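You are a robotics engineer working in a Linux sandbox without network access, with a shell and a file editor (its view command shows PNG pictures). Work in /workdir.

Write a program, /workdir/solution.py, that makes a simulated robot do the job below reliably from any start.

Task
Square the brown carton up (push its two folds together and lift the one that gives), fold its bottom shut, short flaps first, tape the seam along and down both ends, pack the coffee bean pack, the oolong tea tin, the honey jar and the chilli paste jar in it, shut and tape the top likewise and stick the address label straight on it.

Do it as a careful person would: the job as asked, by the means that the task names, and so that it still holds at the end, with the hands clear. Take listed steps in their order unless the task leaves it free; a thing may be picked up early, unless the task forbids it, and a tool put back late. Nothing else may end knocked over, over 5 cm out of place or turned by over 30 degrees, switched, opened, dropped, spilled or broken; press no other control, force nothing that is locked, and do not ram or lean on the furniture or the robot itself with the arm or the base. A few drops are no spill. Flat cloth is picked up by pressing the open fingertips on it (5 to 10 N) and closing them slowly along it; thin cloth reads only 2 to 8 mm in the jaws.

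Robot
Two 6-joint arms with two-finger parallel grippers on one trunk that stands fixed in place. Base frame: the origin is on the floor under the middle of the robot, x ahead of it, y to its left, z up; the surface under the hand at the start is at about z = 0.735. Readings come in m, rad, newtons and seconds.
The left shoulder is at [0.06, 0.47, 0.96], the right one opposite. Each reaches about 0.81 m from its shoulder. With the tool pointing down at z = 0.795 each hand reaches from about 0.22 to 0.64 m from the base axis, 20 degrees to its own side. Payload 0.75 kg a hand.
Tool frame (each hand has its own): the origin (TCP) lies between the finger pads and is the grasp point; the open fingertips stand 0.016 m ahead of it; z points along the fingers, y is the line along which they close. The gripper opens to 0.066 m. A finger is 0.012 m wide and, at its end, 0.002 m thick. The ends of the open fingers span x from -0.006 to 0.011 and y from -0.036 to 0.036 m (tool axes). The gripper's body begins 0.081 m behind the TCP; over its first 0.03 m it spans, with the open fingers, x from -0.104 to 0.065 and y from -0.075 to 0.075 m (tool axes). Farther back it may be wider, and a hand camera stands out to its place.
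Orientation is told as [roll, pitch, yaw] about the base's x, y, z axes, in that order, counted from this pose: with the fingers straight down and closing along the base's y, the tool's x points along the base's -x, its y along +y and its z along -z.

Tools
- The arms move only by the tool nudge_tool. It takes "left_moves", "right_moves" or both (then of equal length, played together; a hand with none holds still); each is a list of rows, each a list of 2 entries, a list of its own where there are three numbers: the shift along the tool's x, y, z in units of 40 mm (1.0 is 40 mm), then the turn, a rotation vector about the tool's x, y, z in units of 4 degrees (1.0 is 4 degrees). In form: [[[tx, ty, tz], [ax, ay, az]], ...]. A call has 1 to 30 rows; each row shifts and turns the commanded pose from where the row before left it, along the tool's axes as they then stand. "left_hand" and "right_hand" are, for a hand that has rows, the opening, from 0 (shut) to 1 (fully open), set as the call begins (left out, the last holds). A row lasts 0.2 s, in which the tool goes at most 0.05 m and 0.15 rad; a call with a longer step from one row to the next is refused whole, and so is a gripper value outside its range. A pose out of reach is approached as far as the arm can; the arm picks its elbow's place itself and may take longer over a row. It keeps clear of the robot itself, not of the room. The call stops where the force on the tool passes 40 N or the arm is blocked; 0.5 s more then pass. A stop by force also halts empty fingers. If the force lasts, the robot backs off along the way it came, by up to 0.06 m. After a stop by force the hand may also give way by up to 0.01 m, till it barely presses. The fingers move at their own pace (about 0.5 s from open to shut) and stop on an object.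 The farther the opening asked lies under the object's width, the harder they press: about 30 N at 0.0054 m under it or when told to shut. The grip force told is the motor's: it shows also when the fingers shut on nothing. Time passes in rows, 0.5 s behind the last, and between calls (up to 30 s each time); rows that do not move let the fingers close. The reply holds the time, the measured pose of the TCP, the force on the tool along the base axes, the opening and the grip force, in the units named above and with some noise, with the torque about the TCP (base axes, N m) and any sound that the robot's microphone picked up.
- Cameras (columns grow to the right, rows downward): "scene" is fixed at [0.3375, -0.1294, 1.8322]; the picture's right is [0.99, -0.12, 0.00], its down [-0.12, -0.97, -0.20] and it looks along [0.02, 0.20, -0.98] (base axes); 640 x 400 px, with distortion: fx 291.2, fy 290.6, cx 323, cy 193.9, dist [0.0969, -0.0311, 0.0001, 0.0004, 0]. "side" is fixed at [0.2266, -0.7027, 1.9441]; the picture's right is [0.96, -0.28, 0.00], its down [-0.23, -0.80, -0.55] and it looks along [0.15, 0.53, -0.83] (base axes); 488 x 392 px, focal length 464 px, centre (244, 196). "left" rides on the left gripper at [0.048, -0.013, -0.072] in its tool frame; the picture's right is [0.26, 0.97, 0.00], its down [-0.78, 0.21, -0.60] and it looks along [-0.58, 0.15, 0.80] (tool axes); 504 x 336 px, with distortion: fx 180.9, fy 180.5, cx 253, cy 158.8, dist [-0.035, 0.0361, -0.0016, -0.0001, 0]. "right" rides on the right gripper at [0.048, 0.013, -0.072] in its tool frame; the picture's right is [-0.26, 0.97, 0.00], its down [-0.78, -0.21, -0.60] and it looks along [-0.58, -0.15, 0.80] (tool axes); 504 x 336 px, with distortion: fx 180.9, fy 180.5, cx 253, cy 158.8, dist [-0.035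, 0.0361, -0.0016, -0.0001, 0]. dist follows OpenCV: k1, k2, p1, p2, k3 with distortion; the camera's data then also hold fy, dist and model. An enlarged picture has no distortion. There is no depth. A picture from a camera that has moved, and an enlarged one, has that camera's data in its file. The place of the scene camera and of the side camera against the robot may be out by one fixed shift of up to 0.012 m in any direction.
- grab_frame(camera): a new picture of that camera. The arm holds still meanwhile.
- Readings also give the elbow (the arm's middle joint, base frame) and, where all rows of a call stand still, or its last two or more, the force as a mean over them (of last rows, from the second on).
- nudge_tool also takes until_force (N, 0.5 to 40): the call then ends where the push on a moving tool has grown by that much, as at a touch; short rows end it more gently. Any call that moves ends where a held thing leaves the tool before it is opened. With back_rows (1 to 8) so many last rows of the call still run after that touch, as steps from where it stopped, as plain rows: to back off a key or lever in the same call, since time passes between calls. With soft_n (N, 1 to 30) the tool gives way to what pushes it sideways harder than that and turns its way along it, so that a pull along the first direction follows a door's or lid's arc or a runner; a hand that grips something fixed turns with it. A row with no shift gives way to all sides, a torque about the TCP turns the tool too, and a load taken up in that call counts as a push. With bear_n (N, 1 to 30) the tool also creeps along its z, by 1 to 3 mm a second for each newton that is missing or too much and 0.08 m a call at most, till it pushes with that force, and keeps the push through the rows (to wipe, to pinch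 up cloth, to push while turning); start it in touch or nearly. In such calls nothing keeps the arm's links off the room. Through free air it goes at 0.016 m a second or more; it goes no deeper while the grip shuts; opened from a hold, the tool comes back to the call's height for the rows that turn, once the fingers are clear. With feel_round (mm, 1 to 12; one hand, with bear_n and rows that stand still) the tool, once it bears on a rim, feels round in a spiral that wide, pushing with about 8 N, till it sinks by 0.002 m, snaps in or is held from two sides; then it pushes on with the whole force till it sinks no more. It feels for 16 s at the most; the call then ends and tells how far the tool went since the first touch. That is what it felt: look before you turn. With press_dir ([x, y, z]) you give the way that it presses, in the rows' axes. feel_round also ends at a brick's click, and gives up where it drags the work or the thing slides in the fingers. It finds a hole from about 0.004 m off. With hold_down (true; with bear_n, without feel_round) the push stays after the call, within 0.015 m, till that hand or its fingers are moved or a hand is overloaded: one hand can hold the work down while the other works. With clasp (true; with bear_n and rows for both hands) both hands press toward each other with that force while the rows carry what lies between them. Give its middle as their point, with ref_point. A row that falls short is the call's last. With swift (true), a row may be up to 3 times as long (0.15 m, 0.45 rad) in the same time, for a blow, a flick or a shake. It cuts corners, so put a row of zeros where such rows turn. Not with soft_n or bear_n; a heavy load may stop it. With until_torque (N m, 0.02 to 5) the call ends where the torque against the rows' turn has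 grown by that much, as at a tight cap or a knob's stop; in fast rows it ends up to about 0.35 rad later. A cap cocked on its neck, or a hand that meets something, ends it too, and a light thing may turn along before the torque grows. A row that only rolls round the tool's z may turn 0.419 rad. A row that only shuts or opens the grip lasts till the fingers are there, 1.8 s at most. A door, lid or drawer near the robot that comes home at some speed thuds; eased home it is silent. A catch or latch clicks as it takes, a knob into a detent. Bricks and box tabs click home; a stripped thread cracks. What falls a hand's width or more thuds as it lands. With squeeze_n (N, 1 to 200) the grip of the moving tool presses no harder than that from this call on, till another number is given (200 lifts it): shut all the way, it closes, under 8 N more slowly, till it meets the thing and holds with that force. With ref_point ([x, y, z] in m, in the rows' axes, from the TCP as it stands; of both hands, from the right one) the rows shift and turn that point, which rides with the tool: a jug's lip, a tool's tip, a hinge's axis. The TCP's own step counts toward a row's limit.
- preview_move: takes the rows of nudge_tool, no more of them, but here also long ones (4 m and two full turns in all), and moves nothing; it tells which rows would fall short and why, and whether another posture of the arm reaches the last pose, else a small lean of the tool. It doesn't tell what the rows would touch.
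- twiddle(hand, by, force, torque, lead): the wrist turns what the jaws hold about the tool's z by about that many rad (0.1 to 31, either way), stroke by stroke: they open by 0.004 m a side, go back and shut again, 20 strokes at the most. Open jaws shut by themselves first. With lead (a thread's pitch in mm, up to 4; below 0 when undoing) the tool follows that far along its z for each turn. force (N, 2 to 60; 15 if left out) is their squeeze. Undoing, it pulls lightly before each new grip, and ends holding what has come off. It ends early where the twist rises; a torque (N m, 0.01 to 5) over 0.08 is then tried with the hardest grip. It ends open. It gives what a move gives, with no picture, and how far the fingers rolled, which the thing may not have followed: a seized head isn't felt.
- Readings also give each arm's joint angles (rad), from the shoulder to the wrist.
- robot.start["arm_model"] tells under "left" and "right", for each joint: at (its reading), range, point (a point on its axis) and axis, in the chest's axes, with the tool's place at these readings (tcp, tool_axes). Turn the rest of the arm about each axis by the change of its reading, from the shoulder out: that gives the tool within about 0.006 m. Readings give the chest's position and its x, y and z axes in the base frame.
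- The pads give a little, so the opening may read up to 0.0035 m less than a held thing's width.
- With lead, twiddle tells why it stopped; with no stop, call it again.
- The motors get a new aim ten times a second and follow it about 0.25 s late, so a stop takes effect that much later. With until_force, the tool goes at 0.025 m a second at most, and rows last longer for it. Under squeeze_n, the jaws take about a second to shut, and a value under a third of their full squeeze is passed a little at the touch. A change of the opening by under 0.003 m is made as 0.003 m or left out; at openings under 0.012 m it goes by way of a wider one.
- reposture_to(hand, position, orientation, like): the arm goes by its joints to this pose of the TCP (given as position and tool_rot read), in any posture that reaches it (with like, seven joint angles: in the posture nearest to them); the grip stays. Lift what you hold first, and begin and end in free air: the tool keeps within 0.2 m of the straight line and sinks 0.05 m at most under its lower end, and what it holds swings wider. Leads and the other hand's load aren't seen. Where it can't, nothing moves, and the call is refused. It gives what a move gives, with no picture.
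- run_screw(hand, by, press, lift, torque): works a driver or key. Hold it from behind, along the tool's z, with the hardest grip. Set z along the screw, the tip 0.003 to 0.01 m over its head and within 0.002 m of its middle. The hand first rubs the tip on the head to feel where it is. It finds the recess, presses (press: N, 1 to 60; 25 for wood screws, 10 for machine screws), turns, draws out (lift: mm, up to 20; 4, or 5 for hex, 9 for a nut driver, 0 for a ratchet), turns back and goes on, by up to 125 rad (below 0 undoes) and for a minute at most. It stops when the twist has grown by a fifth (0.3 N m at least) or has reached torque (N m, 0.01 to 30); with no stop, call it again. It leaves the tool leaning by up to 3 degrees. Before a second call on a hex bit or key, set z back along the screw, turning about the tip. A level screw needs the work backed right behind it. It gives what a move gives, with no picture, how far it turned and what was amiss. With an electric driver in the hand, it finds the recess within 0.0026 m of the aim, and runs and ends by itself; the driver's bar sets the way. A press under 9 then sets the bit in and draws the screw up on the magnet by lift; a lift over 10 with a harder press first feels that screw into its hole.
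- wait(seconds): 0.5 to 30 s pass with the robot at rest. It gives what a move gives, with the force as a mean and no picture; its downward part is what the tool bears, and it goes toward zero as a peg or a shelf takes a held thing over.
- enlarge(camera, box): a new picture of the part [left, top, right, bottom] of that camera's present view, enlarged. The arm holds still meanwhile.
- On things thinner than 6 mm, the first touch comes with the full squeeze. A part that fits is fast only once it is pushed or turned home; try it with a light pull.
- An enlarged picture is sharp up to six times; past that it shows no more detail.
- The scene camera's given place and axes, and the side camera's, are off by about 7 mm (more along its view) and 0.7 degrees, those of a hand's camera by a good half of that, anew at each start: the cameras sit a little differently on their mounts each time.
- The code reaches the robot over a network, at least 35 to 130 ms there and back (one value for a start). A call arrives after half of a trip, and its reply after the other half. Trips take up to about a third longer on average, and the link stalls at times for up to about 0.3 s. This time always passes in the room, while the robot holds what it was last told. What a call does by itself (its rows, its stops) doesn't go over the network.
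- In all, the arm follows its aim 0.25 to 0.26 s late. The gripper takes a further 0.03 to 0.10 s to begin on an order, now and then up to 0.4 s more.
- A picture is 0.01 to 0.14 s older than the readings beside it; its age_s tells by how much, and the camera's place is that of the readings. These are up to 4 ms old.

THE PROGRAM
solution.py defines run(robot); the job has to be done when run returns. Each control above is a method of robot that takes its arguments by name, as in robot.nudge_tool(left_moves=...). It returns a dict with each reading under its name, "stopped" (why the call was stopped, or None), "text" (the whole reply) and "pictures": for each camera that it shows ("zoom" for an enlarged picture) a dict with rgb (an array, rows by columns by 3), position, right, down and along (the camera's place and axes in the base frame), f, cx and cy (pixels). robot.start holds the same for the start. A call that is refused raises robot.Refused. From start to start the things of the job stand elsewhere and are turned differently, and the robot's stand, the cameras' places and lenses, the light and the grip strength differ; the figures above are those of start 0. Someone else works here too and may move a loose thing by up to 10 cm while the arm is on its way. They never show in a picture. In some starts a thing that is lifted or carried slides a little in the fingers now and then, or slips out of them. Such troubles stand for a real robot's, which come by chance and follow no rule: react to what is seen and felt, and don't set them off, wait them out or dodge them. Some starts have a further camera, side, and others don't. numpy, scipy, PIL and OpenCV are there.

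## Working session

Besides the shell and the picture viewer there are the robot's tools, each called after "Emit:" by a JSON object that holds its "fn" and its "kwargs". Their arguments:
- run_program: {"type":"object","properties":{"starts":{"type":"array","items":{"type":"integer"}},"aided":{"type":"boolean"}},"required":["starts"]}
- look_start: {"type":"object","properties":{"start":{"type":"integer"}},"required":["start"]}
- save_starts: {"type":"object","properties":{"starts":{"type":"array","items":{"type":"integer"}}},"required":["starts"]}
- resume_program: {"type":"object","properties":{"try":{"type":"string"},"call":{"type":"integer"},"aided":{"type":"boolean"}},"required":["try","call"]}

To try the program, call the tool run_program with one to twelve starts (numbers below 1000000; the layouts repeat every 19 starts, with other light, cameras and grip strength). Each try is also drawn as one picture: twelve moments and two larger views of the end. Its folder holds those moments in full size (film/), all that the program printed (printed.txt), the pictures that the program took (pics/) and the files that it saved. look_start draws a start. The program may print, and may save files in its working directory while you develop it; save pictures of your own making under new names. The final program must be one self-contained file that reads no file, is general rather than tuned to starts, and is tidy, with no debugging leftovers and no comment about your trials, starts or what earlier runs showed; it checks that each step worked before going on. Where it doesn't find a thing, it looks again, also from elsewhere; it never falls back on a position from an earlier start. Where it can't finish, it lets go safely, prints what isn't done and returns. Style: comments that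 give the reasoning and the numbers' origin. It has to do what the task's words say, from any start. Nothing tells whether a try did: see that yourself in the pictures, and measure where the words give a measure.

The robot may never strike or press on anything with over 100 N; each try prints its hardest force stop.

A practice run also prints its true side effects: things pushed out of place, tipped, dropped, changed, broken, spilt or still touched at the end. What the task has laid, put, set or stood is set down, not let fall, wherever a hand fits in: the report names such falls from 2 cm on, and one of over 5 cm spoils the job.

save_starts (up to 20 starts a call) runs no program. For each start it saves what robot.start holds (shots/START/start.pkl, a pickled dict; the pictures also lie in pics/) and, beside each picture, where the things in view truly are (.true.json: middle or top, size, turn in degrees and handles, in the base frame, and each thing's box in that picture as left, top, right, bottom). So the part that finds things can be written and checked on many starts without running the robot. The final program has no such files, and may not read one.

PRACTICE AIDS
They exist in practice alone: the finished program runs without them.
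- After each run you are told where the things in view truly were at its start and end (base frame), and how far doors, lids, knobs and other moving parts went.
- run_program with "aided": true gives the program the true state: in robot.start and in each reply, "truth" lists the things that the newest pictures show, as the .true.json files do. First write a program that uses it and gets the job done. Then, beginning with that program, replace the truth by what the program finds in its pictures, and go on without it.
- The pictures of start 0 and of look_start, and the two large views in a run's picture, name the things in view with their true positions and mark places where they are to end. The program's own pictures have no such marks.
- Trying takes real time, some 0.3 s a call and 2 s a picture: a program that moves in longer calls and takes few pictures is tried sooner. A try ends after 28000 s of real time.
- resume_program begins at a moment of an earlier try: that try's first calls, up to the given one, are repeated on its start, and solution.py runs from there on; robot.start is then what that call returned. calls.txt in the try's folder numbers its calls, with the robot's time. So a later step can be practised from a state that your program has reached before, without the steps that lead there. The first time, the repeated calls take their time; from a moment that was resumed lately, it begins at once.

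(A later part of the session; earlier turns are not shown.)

```bash
cd /workdir && sed -n 1,420p src/d_steps.py
```

```text
# --------------------------------------------------------------------- steps
# A step lists options (how a hand leans, which way up it is, ...) and gives the hands' routes for each; the rig takes
# the first that is in reach and clear of the things. A crease takes about 0.2 N m, so a flap takes 3 to 4 N, which is
# more than the empty carton weighs: two pushes have to cancel, or the other hand has to hold it.

ROLLS = ((1, 1), (-1, -1), (1, -1), (-1, 1))        # which way up the left and the right hand may be
BOTTOM_UP, UPRIGHT = 0.912, 0.838   # height of the carton's frame as it stands on its open flaps, and on its bottom
# The label's place on the top. The leaflet shows it along the seam, toward the near edge, and partly on the tape.
LABEL_PLACE = vec(-0.031, 0, CARD), rot_z(np.pi / 2)
# The carried gun, for planning: its roll, handle and nose.
GUN_BALLS = np.array([[0.027 * np.cos(a), 0.027 * np.sin(a), 0, 0.027] for a in np.arange(8) * np.pi / 4]
                     + [[u, -0.026, 0, 0.022] for u in (-0.11, -0.145, -0.175)]
                     + [[0.07, -0.035, 0, 0.025], [0.1, -0.055, 0, 0.022]])
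LEVERED = 0.0236                    # the gun's handle reads 21.6 to 23 mm; more, and it is prising the fingers apart

# Squaring is worked out in a frame on the table, in the middle of the flat carton's left fold. From there its lower
# layer runs to the right: a long wall (0.22 m), which stays on the table, and a short one (0.15 m) that ends at the
# right fold. That fold lies 5 mm higher than the left, so it is the one that gives when the two are pushed together,
# provided the left is held below 3.5 mm. Both short walls then rise, by what is called the wall angle here.
FINGER_ENDS = np.array([[x, y, TIP] for x in (-0.006, 0.007) for y in (-0.035, -0.033, 0.033, 0.035)])
LEFT_CORNER = vec(-0.005, 0.033, TIP)       # the corner of a fingertip with which the left hand holds the left fold
# How the left hand stands there as the wall rises toward it. It begins tilted, so that only that corner is down, and
# then swings round and leans back, out of the wall's way. Columns: wall angle; height, roll, tilt, swing, lean.
AT_FOLD = np.array([(20, 0, -12, 28, 45, 0), (30, 0.003, -8, 28, 60, 4), (45, 0.005, 0, 22, 85, 18),
                    (60, 0.005, 0, 10, 90, 28), (75, 0.005, 0, 0, 90, 35), (88, 0.005, 0, 0, 90, 40)])
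ALONG = 0, -0.03, 0.03              # places along the folds that the hands may take
SQUEEZES = list(product((0, 0.03, 0.06, 0.09), ALONG, (1, -1)))     # shift to the right meanwhile, place, right roll
FORK = 0.04                         # the right hand's opening while it sits astride the raised fold


def left_at_fold(along, angle, gap, least=0.0, late=1.0):
    """The left hand with its corner `gap` from the left fold, and its lowest point `least` or more over the table."""
    low, roll, tilt, swing, lean = (np.interp(angle, AT_FOLD[:, 0], column) for column in AT_FOLD.T[1:])
    lean *= (lean / AT_FOLD[-1, -1]) ** (late - 1)
    across = rot_z(-swing * DEG) @ -Y
    axes = rot_x(-lean * DEG) @ axes_zy(across * np.tan(tilt * DEG) - Z, -across) @ rot_y(roll * DEG)
    return posed(axes, LEFT_CORNER, vec(along, gap, max(low, least) - ((FINGER_ENDS - LEFT_CORNER) @ axes[2]).min()))


def inner_tip(roll):
    """The fingertip of the open right hand that is nearer to the carton."""
    return vec(0, -0.033 * roll, TIP)


def right_fold(along, angle, reach=0.15):
    """The right fold, on its arc round the far end of the lower long wall."""
    return vec(along, -0.22, CARD) + rot_x(-angle * DEG) @ -Y * reach


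def right_at_fold(along, angle, gap, roll):
    """The right hand with one fingertip `gap` from the right fold; its tilt keeps the other off the table."""
    return posed(axes_zx(Y * np.tan(15 * DEG) - Z, -X * roll), inner_tip(roll), right_fold(along, angle, 0.152 + gap))


def at_folds(fold, option, angle, gap, up=0.0):
    """Both hands at the folds. A gap under 0 is a push: the soft arms give about 1 N for each mm of it.

    Where the tray is in the left hand's way, the carton is shifted to the right as it opens."""
    shift, along, roll = option
    fold = shifted(fold, Z * up - Y * shift * max(angle - 25, 0) / 35)
    return {"left": compose(fold, left_at_fold(along, angle, gap)),
            "right": compose(fold, right_at_fold(along, angle, min(gap, -0.008) if angle > 40 else gap, roll))}


def squeezing(fold, option):
    """Down beside the folds, together, up with the right one to 60 degrees, and back to where the card springs to."""
    stops = ((2, 0.008, 0.05), (2, 0.006), (2, -0.007), (20, -0.012), (30, -0.009), (45, -0.004), (60, -0.002),
             (45, -0.005), (30, -0.005), (20, -0.004), (20, 0.008), (20, 0.01, 0.06))
    return by_hand([at_folds(fold, option, *stop) for stop in stops])


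def astride(along, angle, gap, roll, tilt, pitch):
    """The right hand on the raised right fold like a fork: one fingertip on the upper wall, one behind the edge."""
    axes = rot_y(-pitch * DEG) @ axes_zx(Y * np.tan(tilt * DEG) - Z, -X * roll)
    fold = right_fold(along, angle)
    edge = fold + rot_x(-angle * DEG) @ -Z * CARD
    z = fold[2] + CARD - FORK * axes[2, 1] * roll + 0.006 * abs(axes[2, 0])
    slope = min(-axes[1, 2] / axes[2, 2], 1 / np.tan(angle * DEG))
    return posed(axes, vec(0, -FORK / 2 * roll, TIP), vec(along, edge[1] + max(edge[2] - z, 0) * slope - gap, z))


class Opening(NamedTuple):
    """One way of opening the lying carton out, from the frame at its left fold and the angle that its wall has."""

    fold: tuple
    start: float
    shift: float        # how far the carton is pushed to the right meanwhile
    steep: float        # from which wall angle on
    late: float         # over 1, the left hand leans later
    along: float        # the hands' place along the folds
    roll: int           # and the right hand's posture
    tilt: float
    pitch: float

    def fold_at(self, share=1.0):
        """The left fold when that share of the shift is made; the fingers squeeze it in by 4 mm."""
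        return shifted(self.fold, Y * (0.004 - self.shift * share))

    def together(self, rig, angle, down=-1.0, away=0.0, up=0.0):
        """Both hands at a wall angle; the right one presses down with `down` N, so that the carton cannot slide.

        They also push against each other with the up to 4 N that the creases take. `away` and `up` stand them off."""
        angle, steep = max(angle, self.start), max(self.start, self.steep)
        fold = shifted(self.fold_at(np.clip((angle - steep) / max(self.steep + 43 - steep, 5), 0, 1)), Z * up)
        high, slope = np.interp(angle, (22, 42, 60, 90), (0.0055, 0.0095, 0.014, 0.03)), max(angle, 35) * DEG
        left = left_at_fold(self.along, angle, (CARD - (high - CARD) * np.cos(slope)) / np.sin(slope), high, self.late)
        right = astride(self.along, angle, away, self.roll, self.tilt, self.pitch * min(angle / 90, 1) ** 2)
        spring = Y * np.interp(angle, (self.start, 99), (0, 4))
        return {"left": rig.pressing("left", compose(fold, left), -spring),
                "right": rig.pressing("right", compose(fold, right), spring - Z * down)}

    def alone(self, rig, angle, down, more=0.0):
        """The right hand past upright, where the left would be in the wall's way; `more` takes it farther."""
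        arc = right_fold(0, angle) - right_fold(0, 99) + Y * more - Z * (MAX_OPENING - FORK) / 2 * np.sin(self.tilt * DEG)
        pose = shifted(astride(self.along, 99, 0, self.roll, self.tilt, self.pitch), arc)
        return rig.pressing("right", compose(self.fold_at(), pose), Y * 2 * (down > 2) - Z * down)

    def back(self, rig, more=0.0):
        """The right hand's way back with the springing walls, and off them."""
        way = [self.alone(rig, *stop, more) for stop in ((122, 1.5), (110, 1), (98, 0), (90, -1))]
        return way + [shifted(way[-1], Z * 0.045)]

    def routes(self, rig):
        """The creases keep 0.65 of their bend. So the walls go on to 135 degrees, their limit, to rest upright."""
        stops = (0, -1, 0.016, 0.05), (0, -1, 0.016), (0, -1, -0.005), (30, -1, -0.006), (42, 0, -0.003), (56, 0.5), (70, 1.5), (85, 3), (92, 5), (99, 7)
        routes = by_hand([self.together(rig, *stop) for stop in stops])
        routes["left"] += [drawn_back(routes["left"][-1], 0.025), shifted(drawn_back(routes["left"][-1], 0.07), Z * 0.03)]
        routes["right"] += [self.alone(rig, *stop) for stop in ((99, 7), (108, 5), (118, 3.5), (127, 3), (135, 3))] + self.back(rig)
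        return routes


def aimed(head, dip, roll):
    """Tool axes with the fingers toward the heading, dipped under the level, and the camera up (roll 1) or down."""
    return axes_zx(rot_z(head * DEG) @ rot_y(dip * DEG) @ X, roll * Z)


def tip_at(frame, axes, at):
    """The tool's pose with its fingertips at a point; that and the axes are given in the frame."""
    return compose(frame, posed(axes, POINT, at))


def drawn_back(pose, distance):
    return shifted(pose, -pose[1][:, 2] * distance)


def flap_push(top, out, head, along, roll, angles, steepest=50):
    """Shut fingertips that push a flap through the angles, 60 mm from its hinge and shifted by `along`.

    The hand dips more as the flap goes down, so that its body stays over the wall."""
    return [tip_at(top, aimed(head, np.clip(28 + a / 4, 28, steepest), roll),
                   on_flap(out, a, 0.06 - 0.008 * np.clip(a / 90, 0, 1)) + along) for a in angles]


def by_hand(stops):
    """Routes out of a list of stops, each a pose for both hands."""
    return {hand: [stop[hand] for stop in stops] for hand in HANDS}


class Job:
    """The steps, and what has been done so far."""

    def __init__(self, rig, eyes):
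        self.rig, self.eyes = rig, eyes
        self.busy = ()                  # the hands that must stay where they are
        self.looked = None              # what was looked at last, and the robot's time then
        self.grasp = None               # while the gun is held: the tool's pose in its frame
        self.gun_home, self.gun_put_back = None, True
        self.packed, self.strips, self.turns, self.smoothed = [], [], 0, False
        self.twist = 2.5                # by how many degrees the short walls are bent past square when the carton is set down
        self.again = False              # whether the present step has been tried before
        # The right fingertip has to meet its fold within a millimetre in height: each squeeze tries another.
        self.heights = cycle((0, -0.001, 0.0007))

    def look(self, name, wide=False):
        """Finds a thing: with the hands out of the way, else widely with the arms parked, else from a hand's camera."""
        rig, eyes = self.rig, self.eyes
        if self.looked != (name, rig.reading["time"]):
            free = [hand for hand in HANDS if hand not in self.busy]
            for hand in free:
                self.step_aside(hand, name)
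            if wide or not eyes.find(name, eyes.view_of(name, False), False):
                self.park(*free)
                if not eyes.find(name, eyes.view_of(name, True), True) and not any(self.look_from(hand, name) for hand in free):
                    raise Trouble(f"the {name} is not to be found")
            self.looked = name, rig.reading["time"]
        return eyes.carton.top if name == "carton" else eyes.at[name]

    def step_aside(self, hand, name):
        """Takes a hand out to its side if it hides a thing from the scene camera."""
        rig, arm = self.rig, self.rig.arms[hand]

        def hides(q):
            return self.eyes.hides(rig.arm_balls(hand, q), name) > 0.05

        rig.withdraw(hand)
        if not hides(arm.goal):
            return
        for out, back, up in product((0.07, 0.14, 0.22), (0, -0.07), (0.02, 0.07)):
            end = shifted(rig.goal(hand), vec(back, out * SIDE[hand], up))
            track = arm.track(rig.sample({hand: [end]}, 0.035, 0.12)[hand], arm.goal)
            if track and not hides(track[-1]) and rig.gaps(hand, track).min() > 0.015 and rig.follow({hand: track}):
                return
        self.park(hand)

    def look_from(self, hand, name):
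        """Looks for a thing with a hand's camera, from 0.35 m off."""
        rig, eyes = self.rig, self.eyes
        target = eyes.carton.lid()[0][0] if name == "carton" else eyes.at[name][0]
        ahead = place(eyes.cameras.mount[hand], vec(0, -0.14, 0.32))        # in the picture's upper part, over the fingers
        head = heading(target - SHOULDER[hand]) / DEG
        try:
            rig.enter(list(product((70, 55, 40), (1, -1))), lambda option: {hand: [posed(aimed(head, *option), ahead, target)] * 2}, "look")
        except Trouble:
            return False
        view = eyes.close_up(hand)
        return eyes.find(name, view, True, wood_tints(Plan([view], vec(*target[:2], TABLE), (0.3, 0.3))))

    def begin(self, name, options, routes_of, what, opening, skip=()):
        """Looks at a thing and takes the hands to the start of the best of its routes: anew, if it has moved by then.

        The check with the hands over it is the less sure one; where a second look refutes it, it is not made again."""
        seen = None
        for _ in range(4):
            pose = self.look(name)
            option, routes = self.rig.enter(options() if callable(options) else options, partial(routes_of, pose), what, (name, *skip), opening)
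            if seen and apart(seen, pose)[0] < 0.004 or not self.eyes.moved(name, next(iter(routes))):
                self.rig.settle(*routes, rounds=3)
                return pose, option, routes
            seen, self.looked = pose, None
        raise Trouble(f"the {name} does not stay in its place")

    def seen(self):
        """The carton as it is now."""
        self.look("carton")
        return self.eyes.carton

    def play(self, routes, first, last=None, **how):
        """Moves the hands through the stops first..last (not included) of their routes."""
        return self.rig.move({hand: route[first:last] for hand, route in routes.items()}, **how)

    def park(self, *hands):
        """Takes hands out to their own side, where they hide nothing from the scene camera."""
        rig = self.rig
        for hand in hands:
            side = SIDE[hand]
            if norm(rig.goal(hand)[0] - vec(0.14, 0.7 * side, 1.12)) > 0.01:
                rig.enter((0.8, 0, 1.6), lambda yaw: {hand: [(vec(0.14, 0.7 * side, 1.12), rot_z(yaw * side) @ DOWN)] * 2}, "park")

    def get_ready(self):
        """Calibrates arms and cameras against each other, and finds the things."""
        rig, cameras = self.rig, self.eyes.cameras
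        # Until then the hands' places are some centimetres in doubt: they keep over all that stands on the table.
        rig.room.put("all", BASE, (vec(0.6, 0, 0.78), vec(0.6, 1, 0.05)), (vec(0.8, 0, 0.87), vec(0.17, 0.8, 0.17)),
                     (vec(0.8, 0.8, 1), vec(0.31, 0.29, 1)))
        self.park(*HANDS)
        table, heights = self.eyes.take_stock()
        looks = []
        for hand in HANDS:
            for q in cameras.POSTURES:
                if rig.gaps(hand, [q], HANDS)[0] > 0.015:
                    rig.travel(hand, q)
                    looks.append((hand, *cameras.from_hand(hand), rig.arms[hand].way.copy()))
            self.park(hand)
        sights, left = cameras.calibrate(table, heights, looks)
        # Cameras that agree differ by about 0.1 degrees; six views fix an arm's 21 unknowns well enough.
        if left > 0.4 * DEG or min(sum(sight[0] == hand for sight in sights) for hand in HANDS) < 6:
            raise Trouble("the cameras do not agree on where the arms are")
        rig.room.remove("all")
        self.eyes.take_stock()
        for name in self.eyes.unsure:
            self.look(name, wide=True)
        self.gun_home = self.eyes.at["gun"]

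    def work_place(self, taping=False):
        """Where the standing carton is worked on: as near to the middle, 0.4 m ahead, as the other things allow.

        There both arms reach all flaps, and the shoulder can still lift the gun (it cannot beyond 0.65 m). The margins
        are the room that a hand needs beside the carton: to the feeder, the goods, the gun and the table's edge."""
        at = {name: pose[0][1] for name, pose in self.eyes.at.items()}
        height = self.eyes.carton.top[0][2] if not self.eyes.carton.lies() else BOTTOM_UP
        y = max(0.02, at["label"] + 0.4 if height < 0.9 else 0)
        if not taping:
            y = min(y, 0.09, *(at[name] - 0.31 for name in GOODS if name not in self.packed))
        x = max(0.4, self.eyes.corner[0] + 0.085)
        return vec(x, max(y, at["gun"] + 0.2, x - 0.415), height), np.eye(3)

    # ------------------------------------------------------------ squaring

    def make_room(self, good):
        """Slides the flat or barely opened carton, under two fingertips, to where both hands fit at its folds.

        It is left where it is if the merit of squaring it there is `good` or more."""
        rig, eyes, skew = self.rig, self.eyes, self.seen().skew
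        fold = Y * FLAT[1] - Z * FLAT[2], np.eye(3)
        folds = np.array([[x, y, 0, 0] for x in np.linspace(-FLAT[0], FLAT[0], 26) for y in (-FLAT[1], FLAT[1])])
        hands = np.concatenate([balls_at(pose, hand_balls(MAX_OPENING)) for along in ALONG for stop in ((2, 0.006), (30, -0.008))
                                for pose in at_folds(fold, (0, along, 1), *stop).values()])

        def merit(flat):
            at = compose(flat, fold)
            if skew < 83:
                return self.room_to_open(at, skew, 0.7)
            # The squeeze drags the carton about 8 mm away from the robot, and leaves its wall at 17 degrees.
            first = rig.best(SQUEEZES, partial(squeezing, at), ("carton", "table"), MAX_OPENING, 0.7)[0]
            return min(first, self.room_to_open(shifted(at, X * 0.008), 73, min(first, 0.7))) if first > 0 else first

        def gaps(flats, balls):
            return rig.room.gaps(np.array([balls_at(flat, balls) for flat in flats]), ("carton", "table"))

        def fit(flats):
            return np.minimum(gaps(flats, hands).reshape(len(flats), len(ALONG), -1).min(2).max(1), 0.012)

        def target(flat):
            changes = np.array(list(product(np.arange(-4, 6) * 0.015, np.arange(-4, 6) * 0.01, np.arange(-6, 7) * 3 * DEG)))
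            flats = [nudged(flat, change) for change in changes]
            x, yaw = flat[0][0] + changes[:, 0], heading(flat[1][:, 0]) + changes[:, 2]
            # On its way the carton must come no nearer to its neighbours than it is, or than 5 mm.
            room = min(gaps([flat], folds).min(), 0.005)
            brush = np.min([gaps([nudged(flat, change * t) for change in changes], folds).min(1) - room for t in (0.2, 0.4, 0.7, 1)], axis=0)
            worth = (fit(flats) + 3 * np.minimum(brush, 0) - np.abs(np.clip(x, max(0.365, eyes.corner[0] + 0.1), 0.47) - x)
                     - 0.03 * (np.hypot(*changes.T[:2]) + np.abs(x - 0.45) / 2) - 0.005 * (np.abs(changes[:, 2]) + np.abs(yaw)))
            # That is a quick guess. The best places by it are tried with the whole move, and the arms' reach.
            best = -np.inf, flat
            for index in np.argsort(-worth)[:40]:
                if best[0] < worth[index] + 0.0084:
                    best = max(best, (worth[index] + 0.012 * min(merit(flats[index]), 0.7), flats[index]), key=lambda pair: pair[0])
                    if os.environ.get('TARGET'): P('     ', np.round(changes[index] * [1000, 1000, 1 / DEG]), round(worth[index] * 1000, 1), round(merit(flats[index]), 2))  # DEV
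            return best[1]

        def routes_of(_, option):
            dip, rolls = option
            flat, over = eyes.carton.flat(), 0.035 + 0.15 * np.cos(skew * DEG)
            stops = [(flat, over, 0), (flat, 0.006, 0), (flat, -0.001, 3), (to, -0.001, 3), (to, over, 0)]
            return {hand: [rig.pressing(hand, tip_at(BASE, aimed(-55 * side, dip, roll), place(pose, vec(-0.03, 0.15 * side, up + 0.005 - 0.002 * side))), -Z * force)
                           for pose, up, force in stops] for (hand, side), roll in zip(SIDE.items(), rolls)}

        for _ in range(3):
            flat, skew = self.seen().flat(), self.seen().skew
            P('   FIT', fit([flat]), round(merit(flat), 2))  # DEV
            if merit(flat) > good and (flat[0][0] > 0.355 or skew < 83):
                return
            to = target(flat)
            if max(apart(flat, to)) < 0.001:
                return
            P('   SLIDE', np.round((to[0] - flat[0]) * 1000), round((heading(to[1][:, 0]) - heading(flat[1][:, 0])) / DEG), fit([to]))  # DEV
            # The fingertips grip the card only while they stand within 24 degrees of upright.
            _, _, routes = self.begin("carton", list(product((82, 72), ROLLS)), routes_of, "slide the flat carton", 0, ("table",))
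            self.play(routes, 1, 2, step=0.012)
            self.play(routes, 2, 4, step=0.005)
            self.play(routes, 4, step=0.012)
            eyes.expect_lying(compose(to, fold), skew)

    def square(self):
        """Does what is left of squaring up: a skew of over 83 degrees is still flat, and over 55 still low."""
        if self.seen().skew > 83:
            self.make_room(0.55)
        if self.seen().skew > 83:
            self.squeeze(next(self.heights))
            self.park(*HANDS)
        if 55 < self.seen().skew < 83:
            self.make_room(0.1)
        if self.seen().skew < 83:
            self.open_out()

    def squeeze(self, higher):
        """Pushes the folds together and lifts the right one, which gives. That leaves the walls at about 17 degrees.

        The card is 3.5 mm thick, so the fingertips' heights are felt on the table first. The right one goes `higher`."""
        rig, eyes = self.rig, self.eyes
        raised = {hand: 0.0 for hand in HANDS}

        def hands(option, *stop):
            return {hand: shifted(pose, Z * raised[hand]) for hand, pose in at_folds(eyes.carton.left_fold(), option, *stop).items()}

        def routes_of(_, option):
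            routes = squeezing(eyes.carton.left_fold(), option)
            return {hand: [shifted(pose, Z * raised[hand]) for pose in route] for hand, route in routes.items()}

        _, option, _ = self.begin("carton", SQUEEZES, routes_of, "squeeze the folds", MAX_OPENING, ("table",))
        points = {"left": LEFT_CORNER, "right": inner_tip(option[2])}

        def span():
            return norm(np.subtract(*(place(rig.pose(hand), points[hand]) for hand in HANDS)))

        def told():  # DEV
            return round(span() * 1000, 1), *[np.round(rig.miss(hand, points[hand]) * 1000, 1) for hand in HANDS], *[np.round(rig.force(hand)) for hand in HANDS]  # DEV

        # Feel for the table beside both folds; the right fingertip's place is 7.8 mm over it.
        rig.move(hands(option, 2, 0.007, 0.012), step=0.015)
        rig.settle(*HANDS)
        touch = hands(option, 2, 0.006)
        touch["right"] = shifted(touch["right"], -Z * 0.0078)
        rig.move({hand: shifted(pose, -Z * 0.004) for hand, pose in touch.items()}, step=0.005)
        for hand, more in (("left", 0.0005), ("right", higher)):
            raised[hand] = np.clip(place(rig.pose(hand), points[hand])[2] - place(touch[hand], points[hand])[2], -0.003, 0.003) + more
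        rig.move(hands(option, 2, 0.003), step=0.005)
        for hand in HANDS:
            rig.settle(hand, point=points[hand], within=vec(0.002, 0.0015, 0.0006), rounds=8)
        P('   SET', np.round([raised[hand] * 1000 for hand in HANDS], 1), *told())  # DEV
        # Close in on the folds, 0.372 m apart. Then push 5 mm harder each time, with the right fingertip lifting, till
        # the span shrinks by more than the card gives. Under 0.361 m a fingertip has slid over; 27 N are all it should take.
        rig.swivel({hand: -eyes.carton.top[1][:, 1] * side * 0.01 for hand, side in SIDE.items()})
        flat = span()
        P('   FLAT', *told())  # DEV
        if DRY: flat = 0.37  # DEV
        push, opened = 0.007, False
        while not opened and flat > 0.361 and push < 0.04 and abs(rig.force("right")[1]) < 27:
            push += 0.005
            raised["left"] += 0.001 + np.clip((rig.force("left")[2] - 6) / 3000, -0.002, 0.005)
            try:
                for angle in (8, 20):
                    rig.move(hands(option, angle, -push), step=0.008)
            except Stop:
                break
            P('   PUSH', round(push * 1000), round(raised["left"] * 1000, 1), *told())  # DEV
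            opened = flat - span() > 0.0023
            if DRY: opened, flat = True, span() + 0.005  # DEV
        self.eyes.note("20")  # DEV
```

```bash
cd /workdir && sed -n 420,820p src/d_steps.py
```

```text
        self.eyes.note("20")  # DEV
        raised["left"] = 0.0
        if opened and flat - span() < 0.02:
            routes = routes_of(None, option)
            self.play(routes, 3, 7, step=0.006)
            self.eyes.note("60")  # DEV
            self.play(routes, 7, step=0.008)
            eyes.expect_lying(eyes.carton.left_fold(), 70)
        else:
            rig.move(by_hand([hands(option, *stop) for stop in ((12, -0.008), (1, -0.005), (2, 0.006), (2, 0.008, 0.05))]), step=0.006)

    def openings(self, fold, skew):
        """The ways of opening the carton out that are worth trying, those that end near the work place first."""
        walls = np.array([[x, y + np.cos(angle * DEG) * r, np.sin(angle * DEG) * r, 0.012] for y, angle in ((0, 43), (-0.22, 100))
                          for x in np.linspace(-0.13, 0.13, 10) for r in np.linspace(0.03, 0.155, 7)])

        def is_free(shift):
            there = shifted(fold, Y * (0.004 - shift))
            return there[0][1] > 0.03 and self.rig.room.gaps(balls_at(there, walls), ("carton", "table")).min() > 0

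        wanted = fold[0][1] - 0.11 - self.work_place()[0][1]
        shifts = sorted(filter(is_free, np.arange(0, 0.125, 0.015)), key=lambda s: abs(s - wanted)) or [0.06]
        return [Opening(fold, np.clip(90 - skew, 10, 80), shift, steep, late, along, *right)
                for steep, late in ((42, 1), (28, 1), (28, 3.5)) for shift in shifts for along in ALONG
                for right in ((1, 20, 12), (1, 20, 25), (1, 28, 25), (1, 22, 0), (-1, 22, 25))]

    def room_to_open(self, fold, skew, enough):
        options = [way for way in self.openings(fold, skew) if way.pitch == 12 or way.tilt == 28]
        return self.rig.best(options, lambda way: way.routes(self.rig), ("carton", "table"), MAX_OPENING, enough)[0]

    def open_out(self):
        """Raises the walls with both hands, and then bends them past upright with the right one."""
        rig, eyes = self.rig, self.eyes
        _, way, routes = self.begin("carton", lambda: self.openings(eyes.carton.left_fold(), eyes.carton.skew),
                                    lambda _, way: way.routes(rig), "open the carton out", MAX_OPENING, ("table",))
        self.play(routes, 1, 2, step=0.012, opening={"right": FORK})
        rig.settle(*HANDS, point=LEFT_CORNER, within=0.001)
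        self.eyes.note("42")  # DEV
        self.play(routes, 2, 10, step=0.006)
        rig.move({"right": routes["right"][10]}, step=0.003, opening={"right": MAX_OPENING})
        self.eyes.note("42")  # DEV
        rig.move({"left": routes["left"][10:]}, step=0.012)
        eyes.expect_lying(way.fold_at(), -5)
        self.park("left")
        self.eyes.note("alone")  # DEV
        if DRY: rig.miss = lambda *_: vec(0, 0, 1)  # DEV
        # The upright walls bear the right hand well over its goal. If it has sunk to that, it has lost the fold.
        if rig.miss("right")[2] < 0.005:
            rig.move({"right": shifted(rig.goal("right"), Z * 0.06)})
            eyes.expect_lying(way.fold_at(), 65)
            return
        rig.move({"right": routes["right"][11:15]}, step=0.006)
        if DRY: del rig.miss  # DEV
        # The carton may have slid ahead of the hand, which goes on till it is as low as walls at 133 degrees let it.
        more = 0.0
        while rig.pose("right")[0][2] > way.alone(rig, 133, 0)[0][2] and more < 0.04:
            if DRY: break  # DEV
            more += 0.007
            rig.move({"right": way.alone(rig, 135, 3, more)}, step=0.005)
        P('   MORE', more, round((rig.pose("right")[0][2] - way.alone(rig, 135, 0)[0][2]) * 1000, 1))  # DEV
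        self.eyes.note("137")  # DEV
        rig.move({"right": way.back(rig, more)}, step=0.007)
        eyes.expect_lying(shifted(way.fold_at(), Y * (more + 0.01)), 3)

    def line_up(self):
        """Pushes the lying carton by its upper flap's edge to where the hands have room between it and the robot."""
        def plan(top):
            shift = 0.462 - 0.05 * (top[0][1] + LONG) - top[0][0]
            return [(-X, Y * 0.07), (-X, -Y * 0.07)], -heading(top[1][:, 0]), X * max(shift, 0.004)

        for _ in range(3):
            _, askew, shift = plan(self.seen().lid()[0])
            if shift[0] < 0.008 and abs(askew) < 7 * DEG:
                return
            self.push(plan)

    # --------------------------------------------------------------- flaps

    def fold_short(self, start=-25):
        """Two fingertips push both short flaps in, 7 degrees past level. They spring back to about 46 degrees."""
        def routes_of(top, rolls):
            return {hand: flap_push(top, Y * side, -90 * side, 0, roll, (start, 0, 30, 60, 90, 97, 70, 25), 45)
                    for (hand, side), roll in zip(SIDE.items(), rolls)}

        _, _, routes = self.begin("carton", ROLLS, routes_of, "fold the short flaps", 0)
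        self.play(routes, 1, 6, step=0.01)
        self.play(routes, 6, step=0.015)
        self.eyes.expect(upper=(*self.eyes.carton.upper[:2], 46, 46))

    def fold_long(self):
        """Folds the long flaps over the short ones. They spring back to about 48 degrees, and hold the short ones down.

        A long flap jams on short ones that stand higher than 86 degrees, and there is no third hand. So the right hand
        holds the right short flap down. The left takes the far flap between its fingers, the inner one holding the left
        short flap down, and turns it in to 41 degrees, where its edge keeps both short flaps down. The freed right hand
        folds the near flap and holds the carton by it, while the left lets go and pushes the far flap down."""
        rig = self.rig

        def fork(option, short, long=0):
            dip, rolls = option
            return with_flap(X, long, posed(aimed(-90, dip, rolls[0]), POINT, on_flap(Y, short, 0.035, 0.006) + X * WIDE))

        def routes_of(top, option):
            # The right hand keeps 30 mm to the near side, out of the far flap's way, and square to the carton: turned,
            # it would come down on the near flap's corner.
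            right = [tip_at(top, aimed(90, 45, option[1][1]), on_flap(-Y, a, 0.05, 0.006) - X * 0.028) for a in (-10, 36, 66, 92)]
            left = [shifted(fork(option, -10), Y * 0.03)] + [fork(option, *angles) for angles in ((30,), (60,), (87,), (87, 41))]
            routes = {"left": [compose(top, pose) for pose in left], "right": right}
            for hand, side in SIDE.items():
                routes[hand][3] = rig.pressing(hand, routes[hand][3], top[1] @ vec(0, -2 * side, -3))
            return routes

        def over_top(hand):
            return place(rig.pose(hand), POINT)[2] - top[0][2]

        if not self.in_place():
            self.shove()
        if self.again and max(self.seen().upper[:2]) > 12:      # an earlier try has left a long flap leaning inward
            self.bend_long(max(self.seen().upper[:2]), -12)
        top, option, routes = self.begin("carton", list(product((45, 39, 51), ROLLS)), routes_of, "take the far flap", 0.025)
        rig.grip({"right": 0}, rows=1)
        self.play(routes, 1, 4, step=0.008)
        for _ in range(2):
            if over_top("right") > 0.001:
                rig.move({"right": shifted(rig.goal("right"), -Z * min(over_top("right") + 0.001, 0.007))}, step=0.004)
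        rig.take(["left"], CARD)
        self.eyes.note("forked")  # DEV

        def turned(*angles):
            return [compose(top, fork(option, 87, a)) for a in angles]

        rig.move({"left": turned(10, 20, 30, 41)}, step=0.005, turn=0.06)
        rig.move({"right": shifted(rig.goal("right"), top[1] @ vec(-0.01, -0.08, 0.05))}, step=0.015)
        self.eyes.expect(upper=(35, 0, 87, 50))
        self.eyes.note("right off")  # DEV
        if rig.miss("left")[2] > 0.01:
            raise Trouble("the far flap jams on the short ones")

        def near(option):
            # Opposite the left hand's pinch, or the push would turn the carton in it.
            steepest, head, roll = option
            return {"right": flap_push(top, -X, head, Y * 0.055, roll, (-25, 0, 25, 50, 70, 90), steepest)}

        _, routes = rig.enter(list(product((50, 40), (50, 60, 40, 70), (-1, 1))), near, "fold the near flap", ("carton", "left"), 0)
        rig.settle("right", rounds=3)
        self.play(routes, 1, step=0.008)
        rig.move({"right": shifted(rig.goal("right"), -Z * 0.02)}, step=0.008)
        self.eyes.note("near shut")  # DEV
        if over_top("right") > 0.015:
            self.eyes.expect(upper=(15, 18, 60, 60))
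            raise Trouble("the near flap jams on the short ones")
        rig.move({"left": turned(25, 10)}, step=0.008)
        rig.release(0.022)
        rig.move({"left": drawn_back(rig.goal("left"), 0.09)}, step=0.012)
        self.eyes.expect(upper=(15, 90, 90, 90))

        def far(option):
            return {"left": flap_push(top, X, option[0], Y * 0.088, option[1], (-22, 0, 25, 50, 70, 90, 100))}

        _, pushed = rig.enter([(head, roll) for head in (-110, -100, -90, -80) for roll in (-1, 1)], far, "fold the far flap", ("carton", "right"), 0)
        rig.settle("left", rounds=3)
        self.play(pushed, 1, step=0.008)
        self.eyes.note("far shut")  # DEV
        rig.move({"right": routes["right"][:2:-1], "left": pushed["left"][5:2:-1]}, step=0.012)
        rig.move({hand: shifted(rig.goal(hand), Z * 0.05 + Y * side * 0.05) for hand, side in SIDE.items()})
        self.eyes.expect(upper=(46, 50, 80, 80))
        self.eyes.others = [self.eyes.carton._replace(upper=(15, 15, 80, 80))]

    def bend_long(self, start, end):
        """Two fingertips push the long flaps from the angle `start` to `end`; the pushes cancel, so the carton stays."""
        sense = np.sign(start - end)

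        def routes_of(top, option):
            dip, rolls = option
            # A finger meets the upright flap with its flank, a centimetre behind its tip, and the level one with its tip.
            arc = np.r_[start + 18 * sense, np.linspace(start, end, 5), np.linspace(end, start, 4)[1:3]]
            along = np.minimum.accumulate(np.interp(arc, (-50, 0), (-0.004, 0.008)))
            routes = {hand: [tip_at(top, aimed(-90 * side, dip, roll), on_flap(X * side, a, 0.06, -0.007 * sense) - Y * side * y)
                             for a, y in zip(arc, along)] for (hand, side), roll in zip(SIDE.items(), rolls)}
            return {hand: [drawn_back(route[0], 0.06), *route, drawn_back(route[-1], 0.08)] for hand, route in routes.items()}

        _, _, routes = self.begin("carton", list(product((50, 42, 34), ROLLS)), routes_of, "bend the long flaps", 0)
        self.play(routes, 1, 7, step=0.008)
        self.play(routes, 7, step=0.012)
        self.eyes.expect(upper=(at_rest(end), at_rest(end), *self.eyes.carton.upper[2:]))

    # -------------------------------------------------------------- taping

    def hold(self):
        """The open left hand holds both long flaps shut, near the left end; 18 mm too deep makes the 12 N that they take."""
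        def routes_of(top, option):
            on = tip_at(top, aimed(-90, *option), vec(0, 0.072, CARD))
            return {"left": [shifted(on, Z * 0.075), shifted(on, -Z * 0.018)]}

        _, _, routes = self.begin("carton", [(dip, roll) for dip in (55, 48) for roll in (1, -1)], routes_of, "hold the flaps", MAX_OPENING)
        self.play(routes, 1, step=0.008)
        self.eyes.expect(upper=(90,) * 4)
        self.busy = ("left",)

    @staticmethod
    def gun_on_its_nose(gun, at, angle, tilt=0.0):
        """The pose of the tool, upright but for a tilt, where it holds the gun at the point `at`, lifted about its nose."""
        nose = vec(ROLLER[0] + ROLLER_RADIUS, 0, -GUN_HALF)
        return compose(gun, (nose + rot_y(angle) @ (vec(*at[:2], GUN_GRASP[0][2]) - nose), rot_y(-tilt) @ GUN_GRASP[1]))

    def note_gun(self, gun):
        """If someone has moved the gun, its place is the new one, but up to 35 mm back toward the old, where there was room."""
        distance = apart(gun, self.gun_home)[0]
        if self.gun_put_back and distance > 0.02:
            self.gun_home = between(gun, self.gun_home, min(0.035 / distance, 1))
        self.gun_put_back = False

    def gun_is_home(self):
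        """Whether the gun lies in its place, by half of what the task allows."""
        if not self.gun_put_back:
            distance, angle = apart(self.look("gun"), self.gun_home)
            self.gun_put_back = distance < 0.02 and angle < 15 * DEG
        return self.gun_put_back

    def drag_gun(self):
        """Slides the gun to its place by the end of its handle."""
        rig = self.rig

        def routes_of(gun, along):
            here, there = (compose(pose, (vec(along, *GUN_GRASP[0][1:]), GUN_GRASP[1])) for pose in (gun, self.gun_home))
            return {"right": [shifted(here, Z * 0.07), here, there, shifted(there, Z * 0.07)]}

        self.note_gun(self.look("gun"))
        _, _, routes = self.begin("gun", (-0.11, -0.13, -0.15, -0.17), routes_of, "slide the tape gun", 0.036)
        self.play(routes, 1, 2, step=0.012)
        rig.take(["right"], 0.022)
        self.play(routes, 2, 3, step=0.006, turn=0.05)
        rig.settle("right", rounds=2)
        rig.release(0.036)
        self.eyes.enter("gun", self.gun_home)
        self.play(routes, 3)

    def take_gun(self):
        """Picks the gun up by its handle.

        Its 0.33 kg turn it in the fingers in any case. So the handle is first raised with a light grip while the nose
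        stays on the table, to a droop of 24 degrees, which the hard grip then keeps."""
        rig = self.rig

        def routes_of(gun, _):
            arc = [self.gun_on_its_nose(gun, GUN_GRASP[0], angle * DEG) for angle in (0, 12, 24)]
            return {"right": [shifted(arc[0], Z * 0.07), *arc, shifted(arc[-1], Z * 0.075)]}

        if rig.best([0], partial(routes_of, self.look("gun")), ("gun",), 0.036)[0] < 0:
            self.drag_gun()
        gun, _, routes = self.begin("gun", [0], routes_of, "take the tape gun", 0.036)
        self.note_gun(gun)
        self.play(routes, 1, 2, step=0.012)
        rig.settle("right")
        rig.take(["right"], 0.022, 10)
        self.play(routes, 2, 4, step=0.01)
        rig.grip({"right": 0}, squeeze_n=200)
        self.play(routes, 4, step=0.012)
        self.grasp = GUN_GRASP[0], rot_y(-24 * DEG) @ GUN_GRASP[1]
        rig.room.remove("gun")
        self.feel_gun()

    def feel_gun(self):
        """Looks how the gun sits in the hand. Returns whether that is firm enough to tape with: the fingers well on its
        handle, and not levered apart by it."""
        self.rig.check_hold()
        seen = self.eyes.gun_in_hand()
        self.grasp = seen or self.grasp
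        self.rig.arms["right"].load = balls_at(invert(self.grasp), GUN_BALLS)
        slid = self.grasp[0] - GUN_GRASP[0]
        return seen is not None and slid[0] > -0.025 and slid[2] < 0.012 and self.rig.width("right") < LEVERED

    def check_gun(self):
        if not self.feel_gun():
            raise Trouble("the tape gun has slid in the fingers")

    def return_gun(self):
        """Sets the gun down in its place, nose first, and lowers the handle about the nose till it lies."""
        rig = self.rig

        def way_down(tilt):
            droop = np.arctan2(self.grasp[1][0, 2], -self.grasp[1][2, 2])
            tilt = min(tilt * DEG, droop)
            arc = [self.gun_on_its_nose(self.gun_home, self.grasp[0], (droop - tilt) * t, tilt) for t in (1, 0.75, 0.5, 0.25, 0)]
            return {"right": [shifted(arc[0], Z * 0.045), *arc[:-1], shifted(arc[-1], Z * 0.006), shifted(arc[-1], -Z * 0.002)]}

        tilt, _ = rig.enter((24, 12, 0), way_down, "put the tape gun back", ("table",))
        rig.settle("right", rounds=3)
        self.feel_gun()
        self.play(way_down(tilt), 1, -1, step=0.01)
        self.play(way_down(tilt), -1, step=0.004)
        rig.release(0.036)
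        rig.arms["right"].load, self.grasp = NO_BALLS, None
        self.eyes.enter("gun", self.gun_home)
        rig.move({"right": shifted(rig.goal("right"), Z * 0.1)})

    def strip(self):
        """Lays one strip of tape: from 45 mm down the right end wall up to the edge, and along the seam past its middle.

        The other half of the seam is out of the gun's reach and has the left hand on it; the carton is turned for that.
        Tape runs off while the roller is pressed on with 4 N or more, which 14 to 18 mm beyond the card make sure of.
        It stays on the gun while that turns at the edge, and is cut when the gun is lifted by 70 mm."""
        rig, top = self.rig, self.look("carton")
        wall, pressed = -(LONG + CARD / 2 + ROLLER_RADIUS), ROLLER_RADIUS - 0.018

        def gun(s, z, lean):
            """The tool's pose with the roller at s along the seam and z over it, and the gun leaning from upright."""
            u = -Z * np.cos(lean * DEG) - Y * np.sin(lean * DEG)
            return compose(top, compose(posed(np.c_[u, np.cross(u, X), -X], ROLLER, vec(0, s, z + CARD)), self.grasp))

        def up_the_wall(lean, more=0.0):
            stops = (-0.035, 0.005), (-0.01, -0.035), (0.014 + more, -0.035), (0.014 + more, 0.003), (-0.007, 0)
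            return [gun(wall + push, z, lean) for push, z in stops]

        def along_the_top(lean, more=0.0):
            stops = (-0.104, 0.035, 0), (-0.104, 0.022, 0), (-0.104, pressed - more, 0), (0.018, pressed - more, -5), (0, 0.04, -5), (-0.1, 0.1, -5)
            return [gun(s, z, lean + turn) for s, z, turn in stops]

        def choose(leans, route_of, roll):
            found = [(*rig.merit("right", route_of(lean), ("carton", "table", "left"), roll=roll), lean) for lean in leans]
            merit, track, lean = max(found, key=lambda one: min(one[0], 0.6))
            P('   CHOICE tape', round(merit, 2), f'({lean})')  # DEV
            if merit < -0.4:
                raise Trouble("there is no room or reach to run the tape gun")
            return lean, track[0]

        def stroke(route_of, lean, speed, rips):
            """Presses the roller on and rolls it; harder, if the tape was not heard to run off that often."""
            for more in (0, 0.004):
                route = route_of(lean, more)
                rig.move({"right": route[1]}, step=0.012)
                if rig.width("right") < LEVERED:
                    rig.settle("right", rounds=3)
                if rig.width("right") >= LEVERED:       # the gun has slid, and come down on something
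                    rig.move({"right": route[0]}, step=0.012)
                    self.check_gun()
                    continue
                rig.heard = ""
                rig.move({"right": route[2]}, step=0.005)
                rig.move({"right": route[3]}, step=speed)
                P('   RIPS', rig.heard.count("rip"), 'SNAP' * ("snap" in rig.heard), np.round(rig.miss("right") * 1000))  # DEV
                if DRY: rig.heard = "rip" * 4  # DEV
                laid = rig.heard.count("rip") >= rips and "snap" not in rig.heard
                self.eyes.note("rolled")  # DEV
                rig.move({"right": route[4:]}, step=0.011)
                if laid:
                    return
                self.check_gun()
            raise Trouble("the tape does not run off the gun")

        for _ in range(2):      # the gun may sag on the way, and then needs another posture of the arm
            lean, start = choose((-56, -50, -62, -68), up_the_wall, 0)
            rig.travel("right", start)
            before = self.grasp
            self.check_gun()
            if apart(before, self.grasp)[1] < 4 * DEG:
                break
        stroke(up_the_wall, lean, 0.005, 1)
        self.check_gun()
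        lean, start = choose((-5, 5, -15), along_the_top, rig.joints("right")[3])
        rig.swing("right", start, place(invert(self.grasp), ROLLER))
        self.check_gun()
        stroke(along_the_top, lean, 0.006, 2)
        self.feel_gun()
        self.eyes.expect(upper=(90,) * 4, taped=True)
        rig.move({"left": shifted(rig.goal("left"), Z * 0.09 + Y * 0.03)}, step=0.015)
        self.busy = ()

    # ------------------------------------------------------ moving the carton

    def push(self, plan, opening=0):
        """Two fingertips on the walls slide and turn the carton. plan(top) gives the touches, each (wall's normal,
        place along it), the angle and the shift."""
        def routes_of(_, option):
            dip, rolls = option
            top, half = self.eyes.carton.lid()
            touches, angle, shift = plan(top)
            touches = sorted(touches, key=lambda t: -(rot_z(angle / 2) @ top[1] @ (t[0] * half + t[1]))[1])

            def tips(t, gap, up):
                axes = rot_z(angle * t) @ top[1]
                swivel = heading(axes[:, 0]) / DEG if opening else 0
                return {hand: posed(aimed(swivel - 90 * side, dip, roll), POINT, top[0] + shift * t + Z * up + axes @ (
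                            along + out * (half + gap + 0.005 + 0.007 * abs((axes @ out)[0]))))
                        for (hand, side), roll, (out, along) in zip(SIDE.items(), rolls, touches)}

            stops = [(0, 0.012, 0.04), (0, 0.012, -0.018)] + [(t, 0, -0.018) for t in np.linspace(0, 1, 9)]
            return by_hand([tips(*stop) for stop in stops + [(1, 0.012, -0.018), (1, 0.015, 0.04)]])

        top, _, routes = self.begin("carton", [(dip, rolls) for dip in (55, 45, 36, 28) for rolls in ROLLS], routes_of, "move the carton", opening)
        self.play(routes, 1, 3, step=0.015)
        self.play(routes, 3, step=0.012)
        lid = self.eyes.carton.lid()[0]
        _, angle, shift = plan(lid)
        self.eyes.expect(top=(lid[0] + shift + rot_z(angle) @ (top[0] - lid[0]), rot_z(angle) @ top[1]))

    def turn(self, out, yaw, to):
        """Turns the carton to the heading `yaw`, by pushing on two walls like a spanner."""
        def plan(top):
            angle = wrap(yaw - heading(top[1][:, 0]))
            along = np.cross(Z, out) * np.sign(angle) * (0.06 if out[0] else 0.045)
```

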